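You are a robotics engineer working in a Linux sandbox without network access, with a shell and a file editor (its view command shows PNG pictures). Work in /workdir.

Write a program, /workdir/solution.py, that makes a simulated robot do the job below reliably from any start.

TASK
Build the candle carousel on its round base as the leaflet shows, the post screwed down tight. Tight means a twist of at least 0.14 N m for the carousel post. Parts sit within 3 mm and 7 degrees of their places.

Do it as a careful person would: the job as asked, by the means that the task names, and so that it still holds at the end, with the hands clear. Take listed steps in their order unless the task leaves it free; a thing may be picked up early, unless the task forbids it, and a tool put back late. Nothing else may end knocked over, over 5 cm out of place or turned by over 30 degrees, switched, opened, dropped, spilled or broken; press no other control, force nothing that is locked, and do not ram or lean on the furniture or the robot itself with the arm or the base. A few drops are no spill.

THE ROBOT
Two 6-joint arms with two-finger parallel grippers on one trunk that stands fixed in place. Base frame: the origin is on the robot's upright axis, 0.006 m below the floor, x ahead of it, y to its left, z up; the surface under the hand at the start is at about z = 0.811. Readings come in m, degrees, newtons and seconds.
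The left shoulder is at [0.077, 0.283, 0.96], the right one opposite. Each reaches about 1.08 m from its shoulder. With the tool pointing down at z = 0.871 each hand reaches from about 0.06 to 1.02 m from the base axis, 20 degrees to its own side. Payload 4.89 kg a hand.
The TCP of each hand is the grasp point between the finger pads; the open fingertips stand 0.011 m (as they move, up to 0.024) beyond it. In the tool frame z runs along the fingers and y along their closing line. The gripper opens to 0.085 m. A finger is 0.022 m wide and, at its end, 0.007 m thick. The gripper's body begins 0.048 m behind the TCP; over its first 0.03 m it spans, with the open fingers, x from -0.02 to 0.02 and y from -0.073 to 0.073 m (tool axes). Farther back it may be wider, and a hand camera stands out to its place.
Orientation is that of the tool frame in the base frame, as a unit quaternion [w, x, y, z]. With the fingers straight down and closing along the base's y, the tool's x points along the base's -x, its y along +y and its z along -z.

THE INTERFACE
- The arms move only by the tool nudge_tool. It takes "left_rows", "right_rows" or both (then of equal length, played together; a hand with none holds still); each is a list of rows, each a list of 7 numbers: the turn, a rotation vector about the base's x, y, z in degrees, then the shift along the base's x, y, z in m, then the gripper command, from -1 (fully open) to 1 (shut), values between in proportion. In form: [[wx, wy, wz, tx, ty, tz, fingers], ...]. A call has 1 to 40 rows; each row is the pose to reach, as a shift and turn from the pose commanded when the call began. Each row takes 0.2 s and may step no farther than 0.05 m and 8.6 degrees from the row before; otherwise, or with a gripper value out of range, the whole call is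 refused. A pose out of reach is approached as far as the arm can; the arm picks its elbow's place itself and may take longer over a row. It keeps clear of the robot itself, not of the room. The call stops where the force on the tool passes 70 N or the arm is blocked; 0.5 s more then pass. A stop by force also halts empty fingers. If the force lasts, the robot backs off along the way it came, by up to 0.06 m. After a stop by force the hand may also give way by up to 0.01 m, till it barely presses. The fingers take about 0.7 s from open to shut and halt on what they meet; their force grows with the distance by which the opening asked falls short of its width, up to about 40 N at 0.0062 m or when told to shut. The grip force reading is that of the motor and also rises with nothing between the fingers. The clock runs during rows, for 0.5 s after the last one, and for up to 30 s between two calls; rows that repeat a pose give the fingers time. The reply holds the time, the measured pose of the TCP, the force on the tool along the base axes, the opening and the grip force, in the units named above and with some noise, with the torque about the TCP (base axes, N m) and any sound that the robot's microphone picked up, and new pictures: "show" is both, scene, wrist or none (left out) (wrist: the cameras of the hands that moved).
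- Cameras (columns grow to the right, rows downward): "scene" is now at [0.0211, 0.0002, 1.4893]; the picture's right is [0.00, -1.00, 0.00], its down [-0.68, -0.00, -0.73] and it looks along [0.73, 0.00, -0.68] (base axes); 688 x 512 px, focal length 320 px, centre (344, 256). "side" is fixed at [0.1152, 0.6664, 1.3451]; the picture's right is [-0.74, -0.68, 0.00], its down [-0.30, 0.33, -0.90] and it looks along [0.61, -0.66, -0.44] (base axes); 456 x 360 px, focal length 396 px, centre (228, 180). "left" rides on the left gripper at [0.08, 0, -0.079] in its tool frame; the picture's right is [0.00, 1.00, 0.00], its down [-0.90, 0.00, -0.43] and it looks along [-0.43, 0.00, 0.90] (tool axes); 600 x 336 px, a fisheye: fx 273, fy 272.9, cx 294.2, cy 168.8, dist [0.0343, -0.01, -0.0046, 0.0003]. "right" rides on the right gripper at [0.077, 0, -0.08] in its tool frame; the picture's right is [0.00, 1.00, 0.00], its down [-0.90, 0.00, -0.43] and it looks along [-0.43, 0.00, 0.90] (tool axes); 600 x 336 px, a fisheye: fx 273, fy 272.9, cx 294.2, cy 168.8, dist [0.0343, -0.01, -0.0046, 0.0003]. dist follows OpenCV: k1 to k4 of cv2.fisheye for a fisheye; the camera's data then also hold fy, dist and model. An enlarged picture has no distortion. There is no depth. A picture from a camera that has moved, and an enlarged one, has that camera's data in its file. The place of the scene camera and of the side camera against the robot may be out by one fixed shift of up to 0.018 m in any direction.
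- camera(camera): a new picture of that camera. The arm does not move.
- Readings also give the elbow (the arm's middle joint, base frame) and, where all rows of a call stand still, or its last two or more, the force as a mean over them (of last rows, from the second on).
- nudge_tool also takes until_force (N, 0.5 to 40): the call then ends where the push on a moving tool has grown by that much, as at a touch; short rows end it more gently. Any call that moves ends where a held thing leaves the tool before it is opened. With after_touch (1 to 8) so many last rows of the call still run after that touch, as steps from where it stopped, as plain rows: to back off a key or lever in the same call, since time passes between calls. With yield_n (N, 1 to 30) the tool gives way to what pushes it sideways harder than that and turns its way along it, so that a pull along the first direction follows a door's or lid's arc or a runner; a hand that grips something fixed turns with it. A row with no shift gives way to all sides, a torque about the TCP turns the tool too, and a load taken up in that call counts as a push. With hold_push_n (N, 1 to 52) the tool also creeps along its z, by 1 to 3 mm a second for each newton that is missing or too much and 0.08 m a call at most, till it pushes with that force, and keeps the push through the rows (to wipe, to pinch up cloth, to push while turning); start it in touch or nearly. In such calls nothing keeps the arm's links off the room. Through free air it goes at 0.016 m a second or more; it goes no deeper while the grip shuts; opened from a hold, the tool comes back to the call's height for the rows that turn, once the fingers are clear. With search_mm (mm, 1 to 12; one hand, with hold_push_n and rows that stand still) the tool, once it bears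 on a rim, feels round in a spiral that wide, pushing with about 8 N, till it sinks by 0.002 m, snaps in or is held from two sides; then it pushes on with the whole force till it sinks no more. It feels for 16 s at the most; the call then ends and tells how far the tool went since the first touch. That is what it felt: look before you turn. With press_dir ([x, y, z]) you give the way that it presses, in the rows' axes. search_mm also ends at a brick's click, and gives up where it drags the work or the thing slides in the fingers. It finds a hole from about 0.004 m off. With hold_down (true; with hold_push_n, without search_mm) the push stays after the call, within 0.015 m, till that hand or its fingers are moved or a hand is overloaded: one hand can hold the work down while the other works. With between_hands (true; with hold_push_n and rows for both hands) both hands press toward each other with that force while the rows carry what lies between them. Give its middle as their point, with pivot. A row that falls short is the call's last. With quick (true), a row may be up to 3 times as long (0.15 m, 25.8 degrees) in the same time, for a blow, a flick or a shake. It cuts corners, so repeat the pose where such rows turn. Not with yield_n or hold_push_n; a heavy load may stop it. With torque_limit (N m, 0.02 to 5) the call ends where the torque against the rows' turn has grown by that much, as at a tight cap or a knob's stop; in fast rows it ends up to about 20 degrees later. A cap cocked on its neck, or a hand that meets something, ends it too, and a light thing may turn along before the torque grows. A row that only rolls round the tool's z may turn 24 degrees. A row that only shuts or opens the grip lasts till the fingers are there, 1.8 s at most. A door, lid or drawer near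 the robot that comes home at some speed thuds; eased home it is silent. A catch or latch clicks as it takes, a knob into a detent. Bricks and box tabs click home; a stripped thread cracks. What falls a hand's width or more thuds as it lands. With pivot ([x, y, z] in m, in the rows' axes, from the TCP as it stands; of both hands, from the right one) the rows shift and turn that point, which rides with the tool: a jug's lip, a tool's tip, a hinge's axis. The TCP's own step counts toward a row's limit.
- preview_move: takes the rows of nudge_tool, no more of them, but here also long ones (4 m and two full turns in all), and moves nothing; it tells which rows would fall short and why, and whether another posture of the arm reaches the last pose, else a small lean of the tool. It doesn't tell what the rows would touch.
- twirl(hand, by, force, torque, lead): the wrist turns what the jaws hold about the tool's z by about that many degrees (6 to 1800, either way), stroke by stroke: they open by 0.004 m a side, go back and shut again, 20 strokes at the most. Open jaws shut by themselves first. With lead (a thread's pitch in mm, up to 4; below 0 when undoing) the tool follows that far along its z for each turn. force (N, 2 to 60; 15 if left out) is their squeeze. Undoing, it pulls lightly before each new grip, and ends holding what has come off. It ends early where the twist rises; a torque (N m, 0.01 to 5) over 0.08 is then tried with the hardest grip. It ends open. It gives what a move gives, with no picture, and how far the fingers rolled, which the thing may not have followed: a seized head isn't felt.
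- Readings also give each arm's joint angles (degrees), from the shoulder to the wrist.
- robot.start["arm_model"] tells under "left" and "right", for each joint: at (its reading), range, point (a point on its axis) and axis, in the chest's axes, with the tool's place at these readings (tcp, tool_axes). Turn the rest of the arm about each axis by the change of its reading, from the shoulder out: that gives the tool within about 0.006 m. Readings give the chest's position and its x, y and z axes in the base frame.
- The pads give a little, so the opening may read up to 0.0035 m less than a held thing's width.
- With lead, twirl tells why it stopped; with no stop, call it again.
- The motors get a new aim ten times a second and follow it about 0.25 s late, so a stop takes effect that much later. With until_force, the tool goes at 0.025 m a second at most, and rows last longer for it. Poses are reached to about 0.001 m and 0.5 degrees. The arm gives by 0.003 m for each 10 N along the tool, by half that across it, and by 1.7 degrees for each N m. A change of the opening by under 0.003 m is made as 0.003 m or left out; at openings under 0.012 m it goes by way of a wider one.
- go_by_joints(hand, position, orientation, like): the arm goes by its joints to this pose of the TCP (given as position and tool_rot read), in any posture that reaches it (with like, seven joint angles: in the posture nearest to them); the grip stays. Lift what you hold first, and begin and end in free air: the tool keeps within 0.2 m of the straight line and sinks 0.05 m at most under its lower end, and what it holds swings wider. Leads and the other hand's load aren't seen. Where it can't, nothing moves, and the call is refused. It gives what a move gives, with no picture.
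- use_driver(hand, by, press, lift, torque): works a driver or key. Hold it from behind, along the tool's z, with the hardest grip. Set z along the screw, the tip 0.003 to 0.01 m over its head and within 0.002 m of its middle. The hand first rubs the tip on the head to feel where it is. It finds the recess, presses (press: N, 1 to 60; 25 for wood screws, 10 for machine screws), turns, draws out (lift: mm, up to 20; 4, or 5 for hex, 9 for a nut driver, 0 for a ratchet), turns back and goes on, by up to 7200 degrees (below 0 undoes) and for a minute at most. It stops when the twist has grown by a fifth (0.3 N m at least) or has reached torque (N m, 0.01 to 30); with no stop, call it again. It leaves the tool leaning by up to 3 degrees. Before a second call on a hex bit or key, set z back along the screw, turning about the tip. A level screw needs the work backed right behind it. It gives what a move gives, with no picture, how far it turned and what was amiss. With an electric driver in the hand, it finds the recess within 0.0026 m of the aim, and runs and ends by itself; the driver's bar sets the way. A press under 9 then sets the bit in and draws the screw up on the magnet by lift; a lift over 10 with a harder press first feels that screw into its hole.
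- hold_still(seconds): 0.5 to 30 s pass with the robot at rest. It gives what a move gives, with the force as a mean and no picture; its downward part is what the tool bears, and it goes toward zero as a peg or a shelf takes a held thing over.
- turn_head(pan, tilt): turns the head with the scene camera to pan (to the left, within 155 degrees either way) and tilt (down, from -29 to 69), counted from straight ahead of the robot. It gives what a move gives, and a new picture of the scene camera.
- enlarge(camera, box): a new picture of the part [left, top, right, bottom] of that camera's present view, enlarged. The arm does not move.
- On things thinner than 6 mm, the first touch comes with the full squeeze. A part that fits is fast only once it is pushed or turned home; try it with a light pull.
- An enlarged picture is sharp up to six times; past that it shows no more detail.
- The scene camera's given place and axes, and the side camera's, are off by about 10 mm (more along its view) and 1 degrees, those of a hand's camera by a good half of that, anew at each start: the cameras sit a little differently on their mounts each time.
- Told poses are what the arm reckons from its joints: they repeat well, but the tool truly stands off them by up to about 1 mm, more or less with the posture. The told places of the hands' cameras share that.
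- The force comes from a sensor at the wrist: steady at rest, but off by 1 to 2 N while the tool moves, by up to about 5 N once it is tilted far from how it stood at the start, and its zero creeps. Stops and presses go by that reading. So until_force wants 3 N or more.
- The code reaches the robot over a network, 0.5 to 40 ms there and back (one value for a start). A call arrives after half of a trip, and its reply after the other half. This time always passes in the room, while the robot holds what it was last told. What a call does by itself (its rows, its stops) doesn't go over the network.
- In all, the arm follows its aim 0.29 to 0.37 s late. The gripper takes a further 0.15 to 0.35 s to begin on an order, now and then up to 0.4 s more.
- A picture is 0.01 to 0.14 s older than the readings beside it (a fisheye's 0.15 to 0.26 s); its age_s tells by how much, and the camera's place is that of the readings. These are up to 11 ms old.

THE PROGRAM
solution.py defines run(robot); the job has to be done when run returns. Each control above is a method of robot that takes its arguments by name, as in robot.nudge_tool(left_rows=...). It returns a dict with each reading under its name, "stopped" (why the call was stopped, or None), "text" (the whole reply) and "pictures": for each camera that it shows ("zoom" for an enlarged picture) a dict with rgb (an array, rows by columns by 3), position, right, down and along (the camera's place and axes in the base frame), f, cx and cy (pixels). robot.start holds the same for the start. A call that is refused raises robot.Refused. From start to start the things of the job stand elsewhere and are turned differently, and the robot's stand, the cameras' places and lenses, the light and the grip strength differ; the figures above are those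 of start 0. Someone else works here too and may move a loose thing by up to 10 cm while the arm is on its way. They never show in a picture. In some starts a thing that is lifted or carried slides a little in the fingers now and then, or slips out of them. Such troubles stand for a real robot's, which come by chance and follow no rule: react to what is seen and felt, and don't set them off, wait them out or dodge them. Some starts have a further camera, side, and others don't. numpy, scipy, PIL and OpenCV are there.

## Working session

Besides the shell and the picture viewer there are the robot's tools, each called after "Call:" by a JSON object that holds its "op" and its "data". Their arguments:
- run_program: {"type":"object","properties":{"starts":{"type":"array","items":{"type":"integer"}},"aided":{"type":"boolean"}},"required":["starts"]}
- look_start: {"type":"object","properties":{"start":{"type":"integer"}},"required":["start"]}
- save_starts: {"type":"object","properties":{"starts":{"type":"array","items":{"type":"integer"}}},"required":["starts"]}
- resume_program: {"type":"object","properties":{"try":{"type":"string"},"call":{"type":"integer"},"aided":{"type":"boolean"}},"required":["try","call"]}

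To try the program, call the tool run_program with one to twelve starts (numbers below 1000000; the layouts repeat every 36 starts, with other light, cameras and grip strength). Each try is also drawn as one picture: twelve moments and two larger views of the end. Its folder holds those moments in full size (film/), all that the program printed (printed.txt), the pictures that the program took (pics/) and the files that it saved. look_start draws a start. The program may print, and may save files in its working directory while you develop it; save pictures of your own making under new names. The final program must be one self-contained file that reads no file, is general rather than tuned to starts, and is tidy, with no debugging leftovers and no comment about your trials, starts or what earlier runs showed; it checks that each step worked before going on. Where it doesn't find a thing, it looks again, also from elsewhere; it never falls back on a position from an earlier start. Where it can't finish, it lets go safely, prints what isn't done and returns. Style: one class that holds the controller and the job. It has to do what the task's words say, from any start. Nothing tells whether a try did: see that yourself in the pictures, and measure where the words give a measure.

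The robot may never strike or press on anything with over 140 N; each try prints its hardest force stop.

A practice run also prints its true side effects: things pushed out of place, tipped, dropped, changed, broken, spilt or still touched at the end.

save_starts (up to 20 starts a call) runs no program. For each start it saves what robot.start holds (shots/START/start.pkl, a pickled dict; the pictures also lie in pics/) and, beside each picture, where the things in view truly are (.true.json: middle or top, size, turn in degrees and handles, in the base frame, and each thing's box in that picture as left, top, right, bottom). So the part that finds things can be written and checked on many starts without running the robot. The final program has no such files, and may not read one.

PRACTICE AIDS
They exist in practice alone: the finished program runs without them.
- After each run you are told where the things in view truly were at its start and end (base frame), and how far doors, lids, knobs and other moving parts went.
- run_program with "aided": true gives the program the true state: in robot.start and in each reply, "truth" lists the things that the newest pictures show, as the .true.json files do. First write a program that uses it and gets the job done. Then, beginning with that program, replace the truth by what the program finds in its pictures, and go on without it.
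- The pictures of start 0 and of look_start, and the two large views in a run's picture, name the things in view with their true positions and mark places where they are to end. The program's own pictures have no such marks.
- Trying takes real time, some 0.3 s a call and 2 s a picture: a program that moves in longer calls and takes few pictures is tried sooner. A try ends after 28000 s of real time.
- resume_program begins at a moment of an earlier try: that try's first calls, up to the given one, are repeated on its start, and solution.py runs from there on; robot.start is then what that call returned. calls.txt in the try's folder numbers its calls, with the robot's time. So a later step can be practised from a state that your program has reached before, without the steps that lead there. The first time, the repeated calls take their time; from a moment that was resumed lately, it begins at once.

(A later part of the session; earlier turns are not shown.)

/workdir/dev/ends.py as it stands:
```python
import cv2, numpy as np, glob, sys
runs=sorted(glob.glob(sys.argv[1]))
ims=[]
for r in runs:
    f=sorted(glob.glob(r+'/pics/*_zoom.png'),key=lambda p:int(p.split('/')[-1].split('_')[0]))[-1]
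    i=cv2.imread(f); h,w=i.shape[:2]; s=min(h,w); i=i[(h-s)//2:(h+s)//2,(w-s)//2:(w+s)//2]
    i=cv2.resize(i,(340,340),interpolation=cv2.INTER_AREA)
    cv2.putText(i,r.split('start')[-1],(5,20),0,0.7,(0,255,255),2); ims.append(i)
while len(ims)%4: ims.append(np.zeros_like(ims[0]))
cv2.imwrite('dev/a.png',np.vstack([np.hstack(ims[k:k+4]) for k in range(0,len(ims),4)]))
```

View /workdir/dev/a.png

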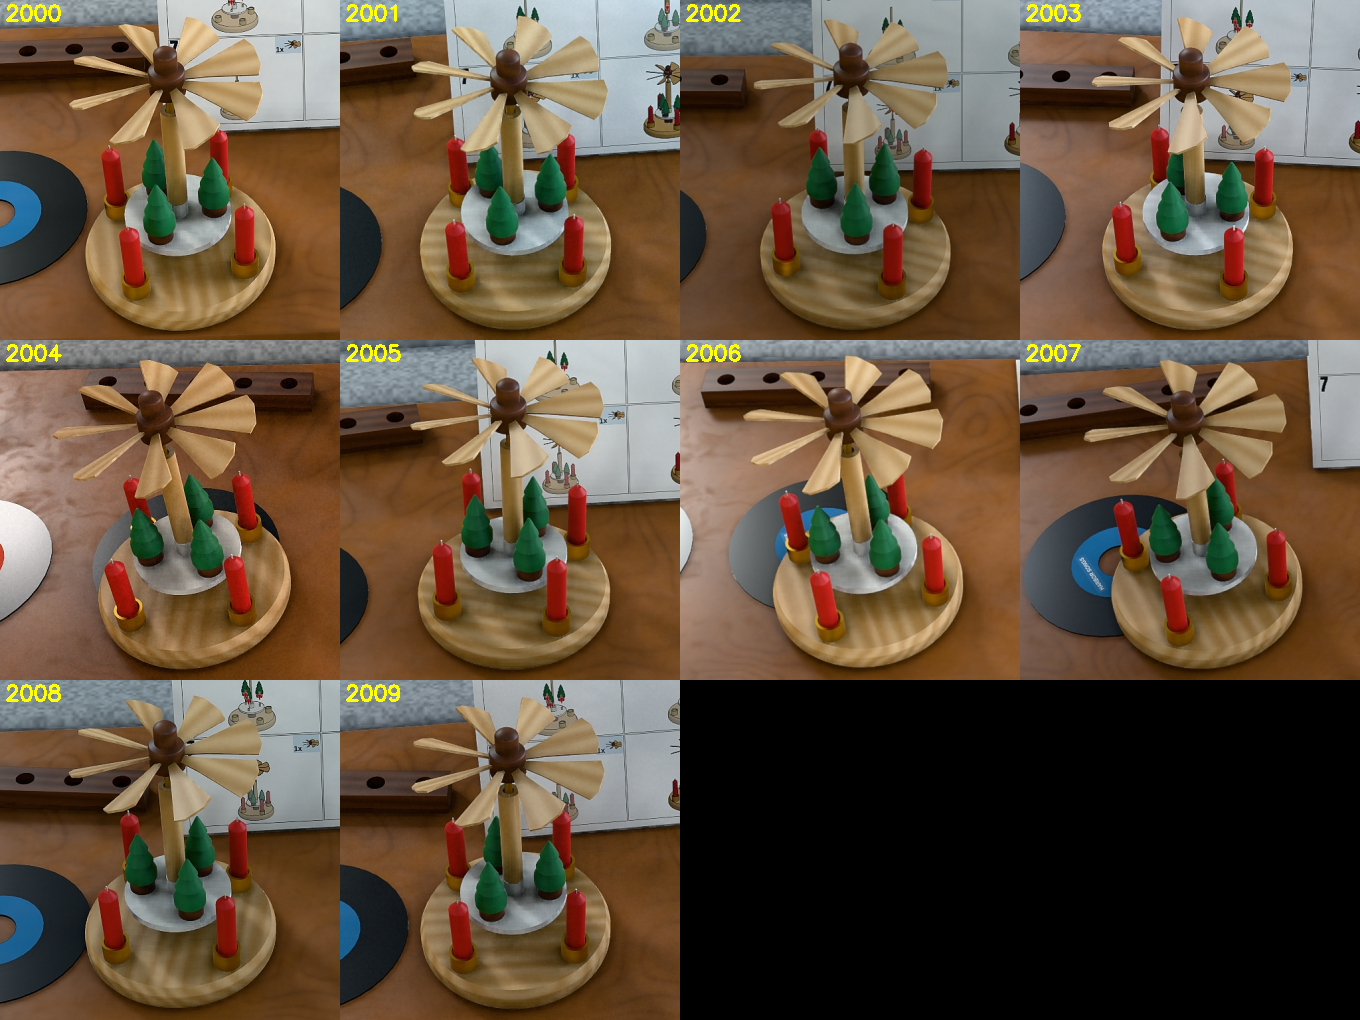

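Call:
{"op": "run_program", "data": {"starts": [2010,2011,2012,2013,2014,2015,2016,2017,2018,2019,2020,2021]}}

```text
start 2010: the program ran to its end; ended at 942 s after 545 calls; force stops 0; side effects: none; picture: runs/041_start2010/film.png
truly, at the start (base frame, m): carousel base middle [0.673, 0.164, 0.829], turned -86.0 degrees; carousel platform middle [0.729, -0.2, 0.82], turned -77.0 degrees; toy fir tree middle [0.758, 0.448, 0.839], turned 101.0 degrees; toy fir tree middle [0.664, 0.344, 0.841], turned 142.0 degrees; toy fir tree middle [0.755, 0.341, 0.839], turned 146.0 degrees; carousel sleeve middle [0.921, 0.296, 0.864], turned -70.0 degrees; carousel fan wheel middle [0.724, -0.042, 0.829], turned 2.0 degrees; short red candle middle [0.854, 0.484, 0.853], turned -70.0 degrees; short red candle middle [0.871, 0.437, 0.853], turned -70.0 degrees; short red candle middle [0.887, 0.39, 0.853], turned -70.0 degrees; short red candle middle [0.904, 0.343, 0.853], turned -70.0 degrees; carousel post middle [0.78, 0.582, 0.901], turned -115.0 degrees; harbor songs record middle [0.651, 0.394, 0.81], turned 43.0 degrees; slow waltzes record middle [0.607, 0.589, 0.81], turned 13.0 degrees; tonearm needle middle [0.536, 0.771, 0.914], slid to 0.0001 (shut 0.0, open 0.012); tonearm middle [0.676, 0.8, 0.92], turned to 0.0 degrees (shut 0.0, open 39.0)
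truly, at the end (base frame, m): carousel base middle [0.671, 0.164, 0.829], turned -91.0 degrees; carousel platform middle [0.671, 0.165, 0.874], turned -34.0 degrees; toy fir tree middle [0.657, 0.193, 0.899], turned 65.0 degrees; toy fir tree middle [0.653, 0.138, 0.899], turned 168.0 degrees; toy fir tree middle [0.702, 0.162, 0.899], turned -16.0 degrees; carousel sleeve middle [0.67, 0.165, 0.934], turned -28.0 degrees; carousel fan wheel middle [0.671, 0.165, 1.022], turned 16.0 degrees; short red candle middle [0.717, 0.116, 0.871], turned 35.0 degrees; short red candle middle [0.719, 0.211, 0.871], turned -170.0 degrees; short red candle middle [0.622, 0.117, 0.871], turned -55.0 degrees; short red candle middle [0.624, 0.213, 0.871], turned -87.0 degrees; carousel post middle [0.671, 0.164, 0.925], turned -157.0 degrees
truly, parts that move: tonearm needle slides from 0 (shut) to 12 (open) mm: 0.1 at the start, 0.1 to 0.1 on the way, 0.1 at the end; tonearm turns from 0 (shut) to 39 (open) degrees: 0 at the start, 0 to 0 on the way, 0 at the end; sideboard top right drawer slides from 0 (shut) to 290 (open) mm: 0 at the start, 0 to 0 on the way, 0 at the end; desk phone zero key slides from 0 (shut) to 2 (open) mm: -0 at the start, -0 to -0 on the way, -0 at the end; desk phone nine key slides from 0 (shut) to 2 (open) mm: -0 at the start, -0 to -0 on the way, -0 at the end; sideboard top left drawer slides from 0 (shut) to 290 (open) mm: 0 at the start, 0 to 0 on the way, 0 at the end
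The carousel is built.

start 2011: the program ran to its end; ended at 904 s after 500 calls; force stops 0; side effects: none; picture: runs/041_start2011/film.png
truly, at the start (base frame, m): carousel base middle [0.586, 0.132, 0.817], turned -73.0 degrees; carousel platform middle [0.634, -0.215, 0.807], turned 25.0 degrees; toy fir tree middle [0.563, 0.404, 0.828], turned 133.0 degrees; toy fir tree middle [0.596, 0.313, 0.828], turned -72.0 degrees; toy fir tree middle [0.672, 0.475, 0.826], turned -8.0 degrees; carousel sleeve middle [0.769, 0.314, 0.851], turned -76.0 degrees; carousel fan wheel middle [0.626, -0.056, 0.816], turned -67.0 degrees; short red candle middle [0.722, 0.509, 0.84], turned -76.0 degrees; short red candle middle [0.734, 0.46, 0.84], turned -76.0 degrees; short red candle middle [0.745, 0.411, 0.84], turned -76.0 degrees; short red candle middle [0.757, 0.363, 0.84], turned -76.0 degrees; carousel post middle [0.657, 0.537, 0.889], turned -67.0 degrees; slow waltzes record middle [0.5, 0.537, 0.797], turned 14.0 degrees; tonearm middle [0.564, 0.751, 0.908], turned to 0.0 degrees (shut 0.0, open 39.0); candle block middle [0.745, 0.411, 0.808], turned -76.0 degrees; harbor songs record middle [0.548, 0.343, 0.797], turned 44.0 degrees
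truly, at the end (base frame, m): carousel base middle [0.586, 0.131, 0.817], turned -86.0 degrees; carousel platform middle [0.586, 0.131, 0.862], turned 66.0 degrees; toy fir tree middle [0.614, 0.118, 0.887], turned -117.0 degrees; toy fir tree middle [0.56, 0.113, 0.887], turned -62.0 degrees; toy fir tree middle [0.583, 0.162, 0.887], turned -87.0 degrees; carousel sleeve middle [0.586, 0.131, 0.922], turned -107.0 degrees; carousel fan wheel middle [0.585, 0.131, 1.01], turned -46.0 degrees; short red candle middle [0.535, 0.175, 0.858], turned -112.0 degrees; short red candle middle [0.541, 0.08, 0.858], turned -84.0 degrees; short red candle middle [0.63, 0.182, 0.858], turned 157.0 degrees; short red candle middle [0.636, 0.086, 0.858], turned -17.0 degrees; carousel post middle [0.586, 0.131, 0.913], turned -116.0 degrees; tonearm needle middle [0.424, 0.717, 0.901], slid to 0.0001 (shut 0.0, open 0.012); slow waltzes record middle [0.5, 0.537, 0.797], turned 14.0 degrees; harbor songs record middle [0.548, 0.343, 0.797], turned 44.0 degrees; tonearm middle [0.564, 0.751, 0.908], turned to 0.0 degrees (shut 0.0, open 39.0)
truly, parts that move: tonearm turns from 0 (shut) to 39 (open) degrees: 0 at the start, 0 to 0 on the way, 0 at the end; tonearm needle slides from 0 (shut) to 12 (open) mm: 0.1 at the start, 0.1 to 0.1 on the way, 0.1 at the end; sideboard top right drawer slides from 0 (shut) to 290 (open) mm: 0 at the start, 0 to 0 on the way, 0 at the end; desk phone zero key slides from 0 (shut) to 2 (open) mm: -0 at the start, -0 to -0 on the way, -0 at the end; sideboard top left drawer slides from 0 (shut) to 290 (open) mm: 0 at the start, 0 to 0 on the way, 0 at the end
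The carousel is built.

start 2012: the program ran to its end; ended at 967 s after 555 calls; force stops 0; side effects: none; picture: runs/041_start2012/film.png
truly, at the start (base frame, m): carousel base middle [0.535, 0.251, 0.824], turned -90.0 degrees; carousel platform middle [0.521, -0.315, 0.813], turned 0.0 degrees; toy fir tree middle [0.75, 0.176, 0.832], turned 24.0 degrees; toy fir tree middle [0.665, 0.339, 0.832], turned -171.0 degrees; toy fir tree middle [0.602, 0.496, 0.834], turned -76.0 degrees; carousel sleeve middle [0.796, 0.271, 0.857], turned -83.0 degrees; carousel fan wheel middle [0.493, -0.025, 0.822], turned 112.0 degrees; short red candle middle [0.771, 0.469, 0.846], turned -83.0 degrees; short red candle middle [0.777, 0.419, 0.846], turned -83.0 degrees; short red candle middle [0.784, 0.37, 0.846], turned -83.0 degrees; short red candle middle [0.79, 0.32, 0.846], turned -83.0 degrees; carousel post middle [0.677, 0.475, 0.894], turned -96.0 degrees; tonearm needle middle [0.515, 0.699, 0.906], slid to 0.0001 (shut 0.0, open 0.012); tonearm middle [0.659, 0.703, 0.913], turned to 0.0 degrees (shut 0.0, open 39.0); slow waltzes record middle [0.553, 0.508, 0.803], turned 2.0 degrees; record player volume knob middle [0.444, 0.714, 0.838], turned to 0.0 degrees (shut 0.0, open 200.0)
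truly, at the end (base frame, m): carousel base middle [0.535, 0.254, 0.824], turned -100.0 degrees; carousel platform middle [0.535, 0.254, 0.869], turned 87.0 degrees; toy fir tree middle [0.521, 0.281, 0.894], turned 121.0 degrees; toy fir tree middle [0.519, 0.228, 0.894], turned -129.0 degrees; toy fir tree middle [0.567, 0.252, 0.894], turned -82.0 degrees; carousel sleeve middle [0.534, 0.254, 0.929], turned -43.0 degrees; carousel fan wheel middle [0.535, 0.253, 1.017], turned 129.0 degrees; short red candle middle [0.572, 0.198, 0.866], turned 20.0 degrees; short red candle middle [0.59, 0.292, 0.866], turned -155.0 degrees; short red candle middle [0.479, 0.215, 0.866], turned -79.0 degrees; short red candle middle [0.496, 0.309, 0.866], turned -114.0 degrees; carousel post middle [0.535, 0.254, 0.92], turned -125.0 degrees; tonearm needle middle [0.515, 0.699, 0.906], slid to 0.0001 (shut 0.0, open 0.012); slow waltzes record middle [0.553, 0.508, 0.803], turned 2.0 degrees; handset middle [0.68, -0.394, 0.867], turned -88.0 degrees; desk phone zero key middle [0.648, -0.495, 0.84], slid to -0.0 (shut 0.0, open 0.002)
truly, parts that move: tonearm needle slides from 0 (shut) to 12 (open) mm: 0.1 at the start, 0.1 to 0.1 on the way, 0.1 at the end; tonearm turns from 0 (shut) to 39 (open) degrees: 0 at the start, 0 to 0 on the way, 0 at the end; record player volume knob turns from 0 (shut) to 200 (open) degrees: 0 at the start, 0 to 0 on the way, 0 at the end; desk phone zero key slides from 0 (shut) to 2 (open) mm: -0 at the start, -0 to -0 on the way, -0 at the end; sideboard top right drawer slides from 0 (shut) to 290 (open) mm: 0 at the start, 0 to 0 on the way, 0 at the end; sideboard top left drawer slides from 0 (shut) to 290 (open) mm: 0 at the start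, 0 to 0 on the way, 0 at the end; desk phone nine key slides from 0 (shut) to 2 (open) mm: -0 at the start, -0 to -0 on the way, -0 at the end; sideboard middle right drawer slides from 0 (shut) to 290 (open) mm: 0 at the start, 0 to 0 on the way, 0 at the end
The carousel is built.

start 2013: the program ran to its end; ended at 926 s after 517 calls; force stops 0; side effects: none; picture: runs/041_start2013/film.png
truly, at the start (base frame, m): carousel base middle [0.509, 0.144, 0.825], turned 180.0 degrees; carousel platform middle [0.579, -0.247, 0.815], turned 28.0 degrees; toy fir tree middle [0.608, 0.357, 0.836], turned -133.0 degrees; toy fir tree middle [0.648, 0.465, 0.834], turned -35.0 degrees; toy fir tree middle [0.49, 0.343, 0.817], turned -121.0 degrees; carousel sleeve middle [0.772, 0.238, 0.859], turned -78.0 degrees; carousel fan wheel middle [0.566, -0.043, 0.824], turned -169.0 degrees; short red candle middle [0.729, 0.434, 0.848], turned -78.0 degrees; short red candle middle [0.74, 0.385, 0.848], turned -78.0 degrees; short red candle middle [0.751, 0.336, 0.848], turned -78.0 degrees; short red candle middle [0.761, 0.287, 0.848], turned -78.0 degrees; carousel post middle [0.709, 0.52, 0.897], turned -104.0 degrees; harbor songs record middle [0.529, 0.326, 0.805], turned 42.0 degrees; slow waltzes record middle [0.486, 0.521, 0.805], turned 12.0 degrees; tonearm needle middle [0.415, 0.703, 0.909], slid to 0.0001 (shut 0.0, open 0.012); candle block middle [0.751, 0.336, 0.816], turned -78.0 degrees
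truly, at the end (base frame, m): carousel base middle [0.506, 0.148, 0.825], turned 174.0 degrees; carousel platform middle [0.505, 0.148, 0.869], turned 91.0 degrees; toy fir tree middle [0.489, 0.174, 0.894], turned -166.0 degrees; toy fir tree middle [0.536, 0.148, 0.894], turned -56.0 degrees; toy fir tree middle [0.49, 0.12, 0.894], turned -138.0 degrees; carousel sleeve middle [0.506, 0.148, 0.929], turned -45.0 degrees; carousel fan wheel middle [0.506, 0.147, 1.017], turned -154.0 degrees; short red candle middle [0.548, 0.096, 0.866], turned 9.0 degrees; short red candle middle [0.557, 0.191, 0.866], turned -161.0 degrees; short red candle middle [0.453, 0.105, 0.866], turned -68.0 degrees; short red candle middle [0.463, 0.2, 0.866], turned -102.0 degrees; carousel post middle [0.506, 0.148, 0.921], turned -143.0 degrees; tonearm needle middle [0.415, 0.703, 0.909], slid to 0.0001 (shut 0.0, open 0.012); slow waltzes record middle [0.486, 0.521, 0.805], turned 12.0 degrees; tonearm middle [0.556, 0.732, 0.916], turned to 0.0 degrees (shut 0.0, open 39.0); harbor songs record middle [0.529, 0.326, 0.805], turned 42.0 degrees
truly, parts that move: tonearm needle slides from 0 (shut) to 12 (open) mm: 0.1 at the start, 0.1 to 0.1 on the way, 0.1 at the end; tonearm turns from 0 (shut) to 39 (open) degrees: 0 at the start, 0 to 0 on the way, 0 at the end; sideboard top right drawer slides from 0 (shut) to 290 (open) mm: 0 at the start, 0 to 0 on the way, 0 at the end; desk phone zero key slides from 0 (shut) to 2 (open) mm: -0 at the start, -0 to -0 on the way, -0 at the end; desk phone nine key slides from 0 (shut) to 2 (open) mm: -0 at the start, -0 to -0 on the way, -0 at the end; sideboard top left drawer slides from 0 (shut) to 290 (open) mm: 0 at the start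, 0 to 0 on the way, 0 at the end
The carousel is built.

start 2014: the program ran to its end; ended at 945 s after 530 calls; force stops 0; side effects: none; picture: runs/041_start2014/film.png
truly, at the start (base frame, m): carousel base middle [0.659, -0.018, 0.82], turned -94.0 degrees; carousel platform middle [0.622, -0.365, 0.81], turned 120.0 degrees; toy fir tree middle [0.829, 0.208, 0.829], turned -123.0 degrees; toy fir tree middle [0.824, 0.132, 0.829], turned 175.0 degrees; toy fir tree middle [0.76, 0.376, 0.831], turned 115.0 degrees; carousel sleeve middle [0.897, 0.138, 0.854], turned -94.0 degrees; carousel fan wheel middle [0.638, -0.21, 0.819], turned -94.0 degrees; short red candle middle [0.913, 0.337, 0.843], turned -94.0 degrees; short red candle middle [0.909, 0.287, 0.843], turned -94.0 degrees; short red candle middle [0.905, 0.238, 0.843], turned -94.0 degrees; short red candle middle [0.901, 0.188, 0.843], turned -94.0 degrees; carousel post middle [0.853, 0.346, 0.892], turned -81.0 degrees; harbor songs record middle [0.697, 0.19, 0.8], turned 26.0 degrees; slow waltzes record middle [0.701, 0.394, 0.8], turned 10.0 degrees; tonearm needle middle [0.695, 0.584, 0.904], slid to 0.0001 (shut 0.0, open 0.012); candle block middle [0.905, 0.238, 0.811], turned -94.0 degrees
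truly, at the end (base frame, m): carousel base middle [0.656, -0.017, 0.82], turned -107.0 degrees; carousel platform middle [0.655, -0.017, 0.864], turned 153.0 degrees; toy fir tree middle [0.624, -0.019, 0.889], turned -134.0 degrees; toy fir tree middle [0.669, 0.01, 0.889], turned 83.0 degrees; toy fir tree middle [0.671, -0.043, 0.889], turned 5.0 degrees; carousel sleeve middle [0.655, -0.016, 0.924], turned -128.0 degrees; carousel fan wheel middle [0.655, -0.016, 1.012], turned -77.0 degrees; short red candle middle [0.687, -0.076, 0.861], turned -19.0 degrees; short red candle middle [0.624, 0.042, 0.861], turned -128.0 degrees; short red candle middle [0.596, -0.048, 0.861], turned -90.0 degrees; short red candle middle [0.715, 0.015, 0.861], turned 135.0 degrees; carousel post middle [0.656, -0.017, 0.916], turned -127.0 degrees; tonearm needle middle [0.695, 0.584, 0.904], slid to 0.0001 (shut 0.0, open 0.012)
truly, parts that move: tonearm needle slides from 0 (shut) to 12 (open) mm: 0.1 at the start, 0.1 to 0.1 on the way, 0.1 at the end; sideboard top right drawer slides from 0 (shut) to 290 (open) mm: 0 at the start, 0 to 0 on the way, 0 at the end; tonearm turns from 0 (shut) to 39 (open) degrees: 0 at the start, 0 to 0 on the way, 0 at the end; desk phone zero key slides from 0 (shut) to 2 (open) mm: -0 at the start, -0 to -0 on the way, -0 at the end; desk phone nine key slides from 0 (shut) to 2 (open) mm: -0 at the start, -0 to -0 on the way, -0 at the end; sideboard top left drawer slides from 0 (shut) to 290 (open) mm: 0 at the start, 0 to 0 on the way, 0 at the end
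Trouble: the left hand has no free way.
Trouble: the tree slipped out of the fingers.
The carousel is built.

start 2015: the program ran to its end; ended at 906 s after 506 calls; force stops 0; side effects: none; picture: runs/041_start2015/film.png
truly, at the start (base frame, m): carousel base middle [0.631, -0.031, 0.829], turned -87.0 degrees; carousel platform middle [0.643, -0.363, 0.82], turned 103.0 degrees; toy fir tree middle [0.783, 0.196, 0.839], turned -50.0 degrees; toy fir tree middle [0.728, 0.307, 0.839], turned 91.0 degrees; toy fir tree middle [0.605, 0.158, 0.841], turned -14.0 degrees; carousel sleeve middle [0.853, 0.102, 0.864], turned -85.0 degrees; carousel fan wheel middle [0.613, -0.22, 0.829], turned -85.0 degrees; short red candle middle [0.836, 0.302, 0.853], turned -85.0 degrees; short red candle middle [0.84, 0.252, 0.853], turned -85.0 degrees; short red candle middle [0.845, 0.202, 0.853], turned -85.0 degrees; short red candle middle [0.849, 0.152, 0.853], turned -85.0 degrees; carousel post middle [0.794, 0.359, 0.901], turned -109.0 degrees; tonearm middle [0.7, 0.582, 0.92], turned to 0.0 degrees (shut 0.0, open 39.0); tonearm needle middle [0.557, 0.572, 0.914], slid to 0.0001 (shut 0.0, open 0.012); slow waltzes record middle [0.603, 0.382, 0.81], turned 5.0 degrees; candle carousel leaflet middle [0.846, -0.168, 0.942], turned -85.0 degrees
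truly, at the end (base frame, m): carousel base middle [0.632, -0.033, 0.829], turned -97.0 degrees; carousel platform middle [0.632, -0.033, 0.874], turned 125.0 degrees; toy fir tree middle [0.603, -0.02, 0.899], turned -73.0 degrees; toy fir tree middle [0.657, -0.016, 0.899], turned -31.0 degrees; toy fir tree middle [0.634, -0.065, 0.899], turned -3.0 degrees; carousel sleeve middle [0.632, -0.033, 0.934], turned -47.0 degrees; carousel fan wheel middle [0.632, -0.032, 1.022], turned -66.0 degrees; short red candle middle [0.685, 0.009, 0.871], turned 146.0 degrees; short red candle middle [0.673, -0.086, 0.871], turned -71.0 degrees; short red candle middle [0.579, -0.075, 0.871], turned -46.0 degrees; short red candle middle [0.59, 0.02, 0.871], turned -110.0 degrees; carousel post middle [0.632, -0.033, 0.926], turned -145.0 degrees; tonearm needle middle [0.557, 0.572, 0.914], slid to 0.0001 (shut 0.0, open 0.012); record player volume knob middle [0.485, 0.583, 0.845], turned to 0.0 degrees (shut 0.0, open 200.0); record player speed switch middle [0.482, 0.663, 0.841], turned to -0.0 degrees (shut 0.0, open 50.0); tonearm middle [0.7, 0.582, 0.92], turned to 0.0 degrees (shut 0.0, open 39.0)
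truly, parts that move: tonearm turns from 0 (shut) to 39 (open) degrees: 0 at the start, 0 to 0 on the way, 0 at the end; tonearm needle slides from 0 (shut) to 12 (open) mm: 0.1 at the start, 0.1 to 0.1 on the way, 0.1 at the end; record player volume knob turns from 0 (shut) to 200 (open) degrees: 0 at the start, 0 to 0 on the way, 0 at the end; record player speed switch turns from 0 (shut) to 50 (open) degrees: -0 at the start, -0 to -0 on the way, -0 at the end; sideboard top right drawer slides from 0 (shut) to 290 (open) mm: 0 at the start, 0 to 0 on the way, 0 at the end; desk phone zero key slides from 0 (shut) to 2 (open) mm: -0 at the start, -0 to -0 on the way, -0 at the end; sideboard top left drawer slides from 0 (shut) to 290 (open) mm: 0 at the start, 0 to 0 on the way, 0 at the end
The carousel is built.

start 2016: the program ran to its end; ended at 991 s after 569 calls; force stops 0; side effects: none; picture: runs/041_start2016/film.png
truly, at the start (base frame, m): carousel base middle [0.599, 0.04, 0.821], turned -179.0 degrees; carousel platform middle [0.614, -0.373, 0.812], turned 175.0 degrees; toy fir tree middle [0.568, 0.252, 0.833], turned 154.0 degrees; toy fir tree middle [0.631, 0.194, 0.833], turned -139.0 degrees; toy fir tree middle [0.753, 0.296, 0.831], turned -76.0 degrees; carousel sleeve middle [0.827, 0.136, 0.856], turned -90.0 degrees; carousel fan wheel middle [0.607, -0.186, 0.821], turned -93.0 degrees; short red candle middle [0.827, 0.336, 0.845], turned -90.0 degrees; short red candle middle [0.827, 0.286, 0.845], turned -90.0 degrees; short red candle middle [0.827, 0.236, 0.845], turned -90.0 degrees; short red candle middle [0.827, 0.186, 0.845], turned -90.0 degrees; carousel post middle [0.768, 0.422,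 0.893], turned -72.0 degrees; harbor songs record middle [0.603, 0.229, 0.802], turned 33.0 degrees; slow waltzes record middle [0.593, 0.429, 0.802], turned 3.0 degrees; candle carousel leaflet middle [0.813, -0.122, 0.934], turned -89.0 degrees; tonearm needle middle [0.553, 0.62, 0.906], slid to 0.0001 (shut 0.0, open 0.012)
truly, at the end (base frame, m): carousel base middle [0.602, 0.038, 0.821], turned 172.0 degrees; carousel platform middle [0.603, 0.038, 0.866], turned 156.0 degrees; toy fir tree middle [0.621, 0.013, 0.891], turned -123.0 degrees; toy fir tree middle [0.615, 0.067, 0.891], turned 133.0 degrees; toy fir tree middle [0.572, 0.035, 0.891], turned -94.0 degrees; carousel sleeve middle [0.602, 0.039, 0.926], turned -49.0 degrees; carousel fan wheel middle [0.602, 0.038, 1.014], turned -79.0 degrees; short red candle middle [0.642, -0.016, 0.863], turned 39.0 degrees; short red candle middle [0.655, 0.079, 0.863], turned -178.0 degrees; short red candle middle [0.548, -0.003, 0.863], turned -45.0 degrees; short red candle middle [0.561, 0.092, 0.863], turned -103.0 degrees; carousel post middle [0.602, 0.038, 0.917], turned -109.0 degrees; tonearm needle middle [0.553, 0.62, 0.906], slid to 0.0001 (shut 0.0, open 0.012); record player volume knob middle [0.481, 0.634, 0.837], turned to 0.0 degrees (shut 0.0, open 200.0); slow waltzes record middle [0.593, 0.429, 0.802], turned 3.0 degrees; tonearm middle [0.697, 0.625, 0.912], turned to 0.0 degrees (shut 0.0, open 39.0)
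truly, parts that move: tonearm needle slides from 0 (shut) to 12 (open) mm: 0.1 at the start, 0.1 to 0.1 on the way, 0.1 at the end; record player volume knob turns from 0 (shut) to 200 (open) degrees: 0 at the start, 0 to 0 on the way, 0 at the end; tonearm turns from 0 (shut) to 39 (open) degrees: 0 at the start, 0 to 0 on the way, 0 at the end; sideboard top right drawer slides from 0 (shut) to 290 (open) mm: 0 at the start, 0 to 0 on the way, 0 at the end; desk phone zero key slides from 0 (shut) to 2 (open) mm: -0 at the start, -0 to -0 on the way, -0 at the end; desk phone nine key slides from 0 (shut) to 2 (open) mm: -0 at the start, -0 to -0 on the way, -0 at the end; sideboard top left drawer slides from 0 (shut) to 290 (open) mm: 0 at the start, 0 to 0 on the way, 0 at the end
The carousel is built.

start 2017: the program ran to its end; ended at 896 s after 496 calls; force stops 0; side effects: none; picture: runs/041_start2017/film.png
truly, at the start (base frame, m): carousel base middle [0.62, 0.036, 0.822], turned -107.0 degrees; carousel platform middle [0.628, -0.358, 0.812], turned 106.0 degrees; toy fir tree middle [0.835, 0.143, 0.831], turned -24.0 degrees; toy fir tree middle [0.661, 0.371, 0.833], turned -45.0 degrees; toy fir tree middle [0.652, 0.187, 0.833], turned -84.0 degrees; carousel sleeve middle [0.848, 0.211, 0.856], turned -88.0 degrees; carousel fan wheel middle [0.659, -0.188, 0.821], turned -103.0 degrees; short red candle middle [0.842, 0.411, 0.845], turned -88.0 degrees; short red candle middle [0.844, 0.361, 0.845], turned -88.0 degrees; short red candle middle [0.845, 0.311, 0.845], turned -88.0 degrees; short red candle middle [0.846, 0.261, 0.845], turned -88.0 degrees; carousel post middle [0.76, 0.38, 0.894], turned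 -91.0 degrees; slow waltzes record middle [0.615, 0.41, 0.802], turned 0.0 degrees; harbor songs record middle [0.639, 0.218, 0.802], turned 35.0 degrees; tonearm needle middle [0.572, 0.606, 0.906], slid to 0.0001 (shut 0.0, open 0.012); candle carousel leaflet middle [0.866, -0.122, 0.934], turned -84.0 degrees
truly, at the end (base frame, m): carousel base middle [0.62, 0.039, 0.822], turned -121.0 degrees; carousel platform middle [0.62, 0.038, 0.867], turned -150.0 degrees; toy fir tree middle [0.605, 0.065, 0.892], turned -44.0 degrees; toy fir tree middle [0.604, 0.012, 0.892], turned -13.0 degrees; toy fir tree middle [0.651, 0.038, 0.892], turned -95.0 degrees; carousel sleeve middle [0.619, 0.038, 0.927], turned -85.0 degrees; carousel fan wheel middle [0.619, 0.039, 1.015], turned -92.0 degrees; short red candle middle [0.603, 0.104, 0.863], turned -156.0 degrees; short red candle middle [0.554, 0.023, 0.863], turned -135.0 degrees; short red candle middle [0.685, 0.055, 0.863], turned 118.0 degrees; short red candle middle [0.635, -0.027, 0.863], turned -44.0 degrees; carousel post middle [0.62, 0.039, 0.918], turned -126.0 degrees; tonearm needle middle [0.572, 0.606, 0.906], slid to 0.0001 (shut 0.0, open 0.012); record player volume knob middle [0.5, 0.617, 0.837], turned to 0.0 degrees (shut 0.0, open 200.0)
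truly, parts that move: tonearm needle slides from 0 (shut) to 12 (open) mm: 0.1 at the start, 0.1 to 0.1 on the way, 0.1 at the end; record player volume knob turns from 0 (shut) to 200 (open) degrees: 0 at the start, 0 to 0 on the way, 0 at the end; sideboard top right drawer slides from 0 (shut) to 290 (open) mm: 0 at the start, 0 to 0 on the way, 0 at the end; tonearm turns from 0 (shut) to 39 (open) degrees: 0 at the start, 0 to 0 on the way, 0 at the end; desk phone zero key slides from 0 (shut) to 2 (open) mm: -0 at the start, -0 to -0 on the way, -0 at the end; desk phone nine key slides from 0 (shut) to 2 (open) mm: -0 at the start, -0 to -0 on the way, -0 at the end; sideboard top left drawer slides from 0 (shut) to 290 (open) mm: 0 at the start, 0 to 0 on the way, 0 at the end
The carousel is built.

start 2018: the program ran to its end; ended at 920 s after 516 calls; force stops 0; side effects: none; picture: runs/041_start2018/film.png
truly, at the start (base frame, m): carousel base middle [0.549, 0.291, 0.836], turned -120.0 degrees; carousel platform middle [0.607, -0.124, 0.825], turned 70.0 degrees; toy fir tree middle [0.751, 0.392, 0.844], turned 63.0 degrees; toy fir tree middle [0.744, 0.473, 0.844], turned -71.0 degrees; toy fir tree middle [0.652, 0.544, 0.846], turned 147.0 degrees; carousel sleeve middle [0.821, 0.273, 0.869], turned -92.0 degrees; carousel fan wheel middle [0.553, 0.057, 0.834], turned 151.0 degrees; short red candle middle [0.828, 0.473, 0.858], turned -92.0 degrees; short red candle middle [0.826, 0.423, 0.858], turned -92.0 degrees; short red candle middle [0.824, 0.373, 0.858], turned -92.0 degrees; short red candle middle [0.823, 0.323, 0.858], turned -92.0 degrees; carousel post middle [0.774, 0.533, 0.906], turned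 -101.0 degrees; slow waltzes record middle [0.596, 0.57, 0.815], turned -4.0 degrees; tonearm needle middle [0.534, 0.741, 0.919], slid to 0.0001 (shut 0.0, open 0.012); harbor songs record middle [0.588, 0.351, 0.815], turned 33.0 degrees; candle carousel leaflet middle [0.811, -0.002, 0.947], turned -87.0 degrees
truly, at the end (base frame, m): carousel base middle [0.545, 0.288, 0.836], turned -178.0 degrees; carousel platform middle [0.545, 0.289, 0.881], turned 85.0 degrees; toy fir tree middle [0.532, 0.317, 0.906], turned 35.0 degrees; toy fir tree middle [0.576, 0.286, 0.906], turned -157.0 degrees; toy fir tree middle [0.528, 0.264, 0.906], turned 152.0 degrees; carousel sleeve middle [0.545, 0.288, 0.941], turned -51.0 degrees; carousel fan wheel middle [0.545, 0.288, 1.029], turned 171.0 degrees; short red candle middle [0.496, 0.334, 0.878], turned -91.0 degrees; short red candle middle [0.499, 0.24, 0.878], turned -108.0 degrees; short red candle middle [0.591, 0.337, 0.878], turned 127.0 degrees; short red candle middle [0.594, 0.242, 0.878], turned -22.0 degrees; carousel post middle [0.545, 0.288, 0.933], turned -172.0 degrees; tonearm needle middle [0.534, 0.741, 0.919], slid to 0.0001 (shut 0.0, open 0.012); harbor songs record middle [0.588, 0.35, 0.815], turned 29.0 degrees; slow waltzes record middle [0.596, 0.57, 0.815], turned -4.0 degrees
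truly, parts that move: tonearm needle slides from 0 (shut) to 12 (open) mm: 0.1 at the start, 0.1 to 0.1 on the way, 0.1 at the end; tonearm turns from 0 (shut) to 39 (open) degrees: 0 at the start, 0 to 0 on the way, 0 at the end; sideboard top right drawer slides from 0 (shut) to 290 (open) mm: 0 at the start, 0 to 0 on the way, 0 at the end; sideboard top left drawer slides from 0 (shut) to 290 (open) mm: 0 at the start, 0 to 0 on the way, 0 at the end; sideboard middle right drawer slides from 0 (shut) to 290 (open) mm: 0 at the start, 0 to 0 on the way, 0 at the end
The carousel is built.

start 2019: the program ran to its end; ended at 960 s after 559 calls; force stops 0; side effects: none; picture: runs/041_start2019/film.png
truly, at the start (base frame, m): carousel base middle [0.523, 0.036, 0.831], turned -68.0 degrees; carousel platform middle [0.527, -0.485, 0.819], turned 0.0 degrees; toy fir tree middle [0.746, 0.004, 0.838], turned 129.0 degrees; toy fir tree middle [0.599, 0.183, 0.821], turned -149.0 degrees; toy fir tree middle [0.738, 0.252, 0.838], turned 162.0 degrees; carousel sleeve middle [0.803, 0.0, 0.863], turned -97.0 degrees; carousel fan wheel middle [0.532, -0.233, 0.828], turned 158.0 degrees; short red candle middle [0.827, 0.199, 0.852], turned -97.0 degrees; short red candle middle [0.821, 0.149, 0.852], turned -97.0 degrees; short red candle middle [0.815, 0.1, 0.852], turned -97.0 degrees; short red candle middle [0.809, 0.05, 0.852], turned -97.0 degrees; carousel post middle [0.789, 0.289, 0.901], turned -78.0 degrees; tonearm needle middle [0.565, 0.502, 0.913], slid to 0.0001 (shut 0.0, open 0.012); slow waltzes record middle [0.592, 0.325, 0.809], turned -12.0 degrees; candle carousel leaflet middle [0.755, -0.274, 0.941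], turned -93.0 degrees; tonearm middle [0.709, 0.495, 0.92], turned to 0.0 degrees (shut 0.0, open 39.0)
truly, at the end (base frame, m): carousel base middle [0.524, 0.038, 0.831], turned -120.0 degrees; carousel platform middle [0.524, 0.038, 0.875], turned 93.0 degrees; toy fir tree middle [0.555, 0.039, 0.9], turned 27.0 degrees; toy fir tree middle [0.51, 0.011, 0.9], turned 109.0 degrees; toy fir tree middle [0.507, 0.064, 0.9], turned 117.0 degrees; carousel sleeve middle [0.524, 0.039, 0.935], turned -83.0 degrees; carousel fan wheel middle [0.523, 0.038, 1.023], turned -169.0 degrees; short red candle middle [0.542, -0.026, 0.872], turned 38.0 degrees; short red candle middle [0.589, 0.057, 0.872], turned 172.0 degrees; short red candle middle [0.459, 0.021, 0.872], turned -98.0 degrees; short red candle middle [0.506, 0.104, 0.872], turned -149.0 degrees; carousel post middle [0.524, 0.038, 0.927], turned -155.0 degrees; tonearm needle middle [0.565, 0.502, 0.913], slid to 0.0001 (shut 0.0, open 0.012); record player volume knob middle [0.495, 0.523, 0.844], turned to 0.0 degrees (shut 0.0, open 200.0); record player speed switch middle [0.502, 0.603, 0.84], turned to -0.0 degrees (shut 0.0, open 50.0); tonearm middle [0.709, 0.495, 0.92], turned to 0.0 degrees (shut 0.0, open 39.0)
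truly, parts that move: tonearm needle slides from 0 (shut) to 12 (open) mm: 0.1 at the start, 0.1 to 0.1 on the way, 0.1 at the end; tonearm turns from 0 (shut) to 39 (open) degrees: 0 at the start, 0 to 0 on the way, 0 at the end; record player volume knob turns from 0 (shut) to 200 (open) degrees: 0 at the start, 0 to 0 on the way, 0 at the end; record player speed switch turns from 0 (shut) to 50 (open) degrees: -0 at the start, -0 to -0 on the way, -0 at the end; sideboard top right drawer slides from 0 (shut) to 290 (open) mm: 0 at the start, 0 to 0 on the way, 0 at the end; sideboard top left drawer slides from 0 (shut) to 290 (open) mm: 0 at the start, 0 to 0 on the way, 0 at the end; desk phone zero key slides from 0 (shut) to 2 (open) mm: -0 at the start, -0 to -0 on the way, -0 at the end; desk phone nine key slides from 0 (shut) to 2 (open) mm: -0 at the start, -0 to -0 on the way, -0 at the end
Trouble: the tree is not where it was.
The carousel is built.

start 2020: the program ran to its end; ended at 893 s after 497 calls; force stops 0; side effects: none; picture: runs/041_start2020/film.png
truly, at the start (base frame, m): carousel base middle [0.591, 0.243, 0.821], turned -88.0 degrees; carousel platform middle [0.734, -0.269, 0.809], turned 144.0 degrees; toy fir tree middle [0.777, 0.353, 0.828], turned -80.0 degrees; toy fir tree middle [0.74, 0.418, 0.828], turned 93.0 degrees; toy fir tree middle [0.707, 0.353, 0.829], turned 56.0 degrees; carousel sleeve middle [0.883, 0.253, 0.853], turned -72.0 degrees; carousel fan wheel middle [0.655, -0.11, 0.818], turned -80.0 degrees; short red candle middle [0.821, 0.443, 0.842], turned -72.0 degrees; short red candle middle [0.837, 0.396, 0.842], turned -72.0 degrees; short red candle middle [0.852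, 0.348, 0.842], turned -72.0 degrees; short red candle middle [0.867, 0.301, 0.842], turned -72.0 degrees; carousel post middle [0.78, 0.536, 0.891], turned -48.0 degrees; slow waltzes record middle [0.582, 0.509, 0.799], turned 11.0 degrees; tonearm needle middle [0.515, 0.692, 0.903], slid to 0.0001 (shut 0.0, open 0.012); harbor songs record middle [0.621, 0.313, 0.799], turned 41.0 degrees; record player volume knob middle [0.442, 0.696, 0.834], turned to 0.0 degrees (shut 0.0, open 200.0)
truly, at the end (base frame, m): carousel base middle [0.586, 0.249, 0.821], turned -103.0 degrees; carousel platform middle [0.586, 0.25, 0.865], turned -153.0 degrees; toy fir tree middle [0.572, 0.277, 0.89], turned -116.0 degrees; toy fir tree middle [0.569, 0.224, 0.89], turned -163.0 degrees; toy fir tree middle [0.617, 0.248, 0.89], turned -111.0 degrees; carousel sleeve middle [0.586, 0.25, 0.925], turned -41.0 degrees; carousel fan wheel middle [0.587, 0.25, 1.013], turned -49.0 degrees; short red candle middle [0.622, 0.192, 0.862], turned 30.0 degrees; short red candle middle [0.643, 0.286, 0.862], turned -161.0 degrees; short red candle middle [0.529, 0.213, 0.862], turned -64.0 degrees; short red candle middle [0.55, 0.306, 0.862], turned -106.0 degrees; carousel post middle [0.586, 0.249, 0.917], turned -94.0 degrees; tonearm needle middle [0.515, 0.692, 0.903], slid to 0.0001 (shut 0.0, open 0.012); record player volume knob middle [0.442, 0.696, 0.834], turned to 0.0 degrees (shut 0.0, open 200.0); slow waltzes record middle [0.582, 0.509, 0.799], turned 11.0 degrees
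truly, parts that move: tonearm needle slides from 0 (shut) to 12 (open) mm: 0.1 at the start, 0.1 to 0.1 on the way, 0.1 at the end; record player volume knob turns from 0 (shut) to 200 (open) degrees: 0 at the start, 0 to 0 on the way, 0 at the end; sideboard top right drawer slides from 0 (shut) to 290 (open) mm: 0 at the start, 0 to 0 on the way, 0 at the end; sideboard top left drawer slides from 0 (shut) to 290 (open) mm: 0 at the start, 0 to 0 on the way, 0 at the end; tonearm turns from 0 (shut) to 39 (open) degrees: 0 at the start, 0 to 0 on the way, 0 at the end; desk phone zero key slides from 0 (shut) to 2 (open) mm: -0 at the start, -0 to -0 on the way, -0 at the end; desk phone nine key slides from 0 (shut) to 2 (open) mm: -0 at the start, -0 to -0 on the way, -0 at the end
The carousel is built.

start 2021: the program ran to its end; ended at 970 s after 557 calls; force stops 0; side effects: none; picture: runs/041_start2021/film.png
truly, at the start (base frame, m): carousel base middle [0.6, 0.204, 0.828], turned 88.0 degrees; carousel platform middle [0.711, -0.236, 0.817], turned 97.0 degrees; toy fir tree middle [0.667, 0.432, 0.837], turned -127.0 degrees; toy fir tree middle [0.798, 0.241, 0.836], turned -6.0 degrees; toy fir tree middle [0.736, 0.263, 0.836], turned 10.0 degrees; carousel sleeve middle [0.879, 0.265, 0.861], turned -73.0 degrees; carousel fan wheel middle [0.661, -0.009, 0.826], turned -145.0 degrees; short red candle middle [0.82, 0.456, 0.85], turned -73.0 degrees; short red candle middle [0.834, 0.409, 0.85], turned -73.0 degrees; short red candle middle [0.849, 0.361, 0.85], turned -73.0 degrees; short red candle middle [0.864, 0.313, 0.85], turned -73.0 degrees; carousel post middle [0.81, 0.57, 0.899], turned -61.0 degrees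; tonearm needle middle [0.525, 0.731, 0.911], slid to 0.0001 (shut 0.0, open 0.012); slow waltzes record middle [0.59, 0.547, 0.807], turned 10.0 degrees; tonearm middle [0.667, 0.755, 0.918], turned to 0.0 degrees (shut 0.0, open 39.0); candle carousel leaflet middle [0.883, -0.002, 0.939], turned -80.0 degrees
truly, at the end (base frame, m): carousel base middle [0.597, 0.206, 0.828], turned 80.0 degrees; carousel platform middle [0.597, 0.205, 0.872], turned -143.0 degrees; toy fir tree middle [0.628, 0.208, 0.897], turned 9.0 degrees; toy fir tree middle [0.578, 0.229, 0.898], turned 18.0 degrees; toy fir tree middle [0.584, 0.175, 0.897], turned 78.0 degrees; carousel sleeve middle [0.597, 0.204, 0.932], turned -35.0 degrees; carousel fan wheel middle [0.596, 0.203, 1.02], turned 169.0 degrees; short red candle middle [0.635, 0.15, 0.869], turned 27.0 degrees; short red candle middle [0.652, 0.245, 0.87], turned -163.0 degrees; short red candle middle [0.542, 0.167, 0.869], turned -83.0 degrees; short red candle middle [0.558, 0.26, 0.87], turned -110.0 degrees; carousel post middle [0.597, 0.204, 0.924], turned -92.0 degrees; tonearm needle middle [0.525, 0.731, 0.911], slid to 0.0001 (shut 0.0, open 0.012); slow waltzes record middle [0.59, 0.547, 0.807], turned 10.0 degrees
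truly, parts that move: tonearm needle slides from 0 (shut) to 12 (open) mm: 0.1 at the start, 0.1 to 0.1 on the way, 0.1 at the end; tonearm turns from 0 (shut) to 39 (open) degrees: 0 at the start, 0 to 0 on the way, 0 at the end; sideboard top right drawer slides from 0 (shut) to 290 (open) mm: 0 at the start, 0 to 0 on the way, 0 at the end; sideboard top left drawer slides from 0 (shut) to 290 (open) mm: 0 at the start, 0 to 0 on the way, 0 at the end; desk phone zero key slides from 0 (shut) to 2 (open) mm: -0 at the start, -0 to -0 on the way, -0 at the end; desk phone nine key slides from 0 (shut) to 2 (open) mm: -0 at the start, -0 to -0 on the way, -0 at the end
Trouble: the fan wheel slipped out of the fingers.
The carousel is built.
```

```bash
cd /workdir && python dev/ends.py 'runs/041_*'; cmp solution.py runs/041_start2021/solution.py && cmp solution.py runs/040_start2000/solution.py && echo same file; grep -n "#" solution.py | cut -c1-170
```

```text
same file
33:# ---------------------------------------------------------------------------------------------------- geometry
115:# ------------------------------------------------------------------------------------------------------ shapes
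224:# Each colour's middle and width in log(red / green), log(blue / green) and log(brightness).
304:    ray = 0.8 * (eye - points) + 1e-12  # ends short of the camera's own housing
352:# ---------------------------------------------------------------------------------------------------- the arms
437:# ------------------------------------------------------------------------------------------------------ vision
697:# ----------------------------------------------------------------------------------------------------- the job
741:# How things may rest when they are not upright on the table: (tilt in degrees, height of the origin in millimetres).
750:SHORT_ENTRY = 0.012  # below this, touch alone cannot tell a seated part from one that rests on its peg
751:LIKELY, SURE, CERTAIN = 0.42, 0.56, 0.64  # shares of a thing's outline that a picture bears out
775:    # ------------------------------------------------------------------------------------------ what is known
842:    # ------------------------------------------------------------------------------------------------- moving
970:    # ------------------------------------------------------------------------------------------------ looking
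1243:    # ----------------------------------------------------------------------------------------------- gripping
1355:    # ------------------------------------------------------------------------------------------------ building
```

View /workdir/dev/a.png

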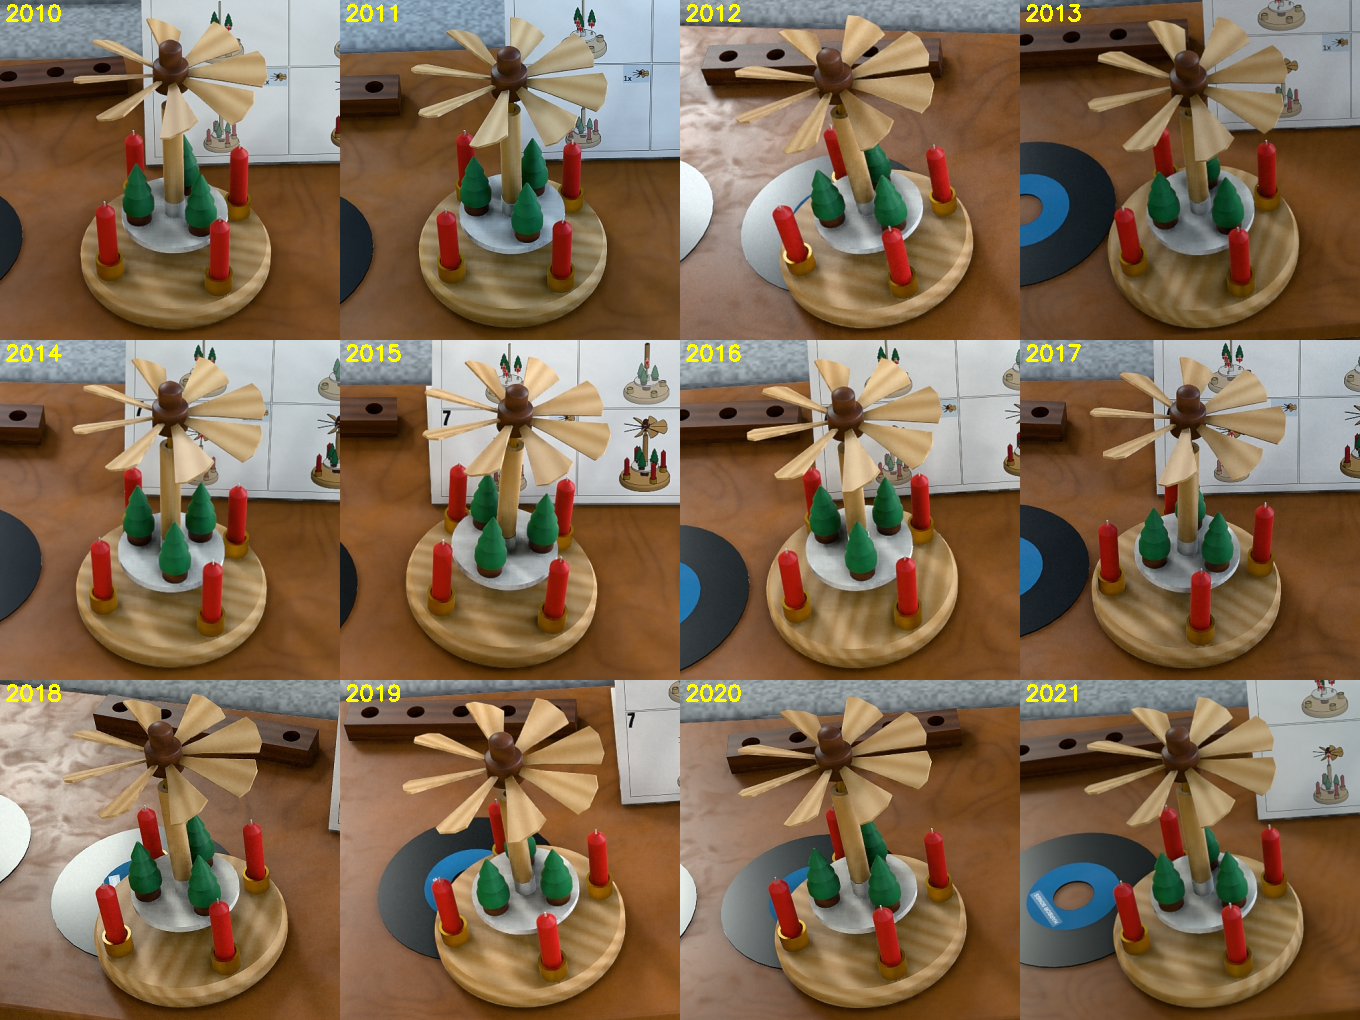

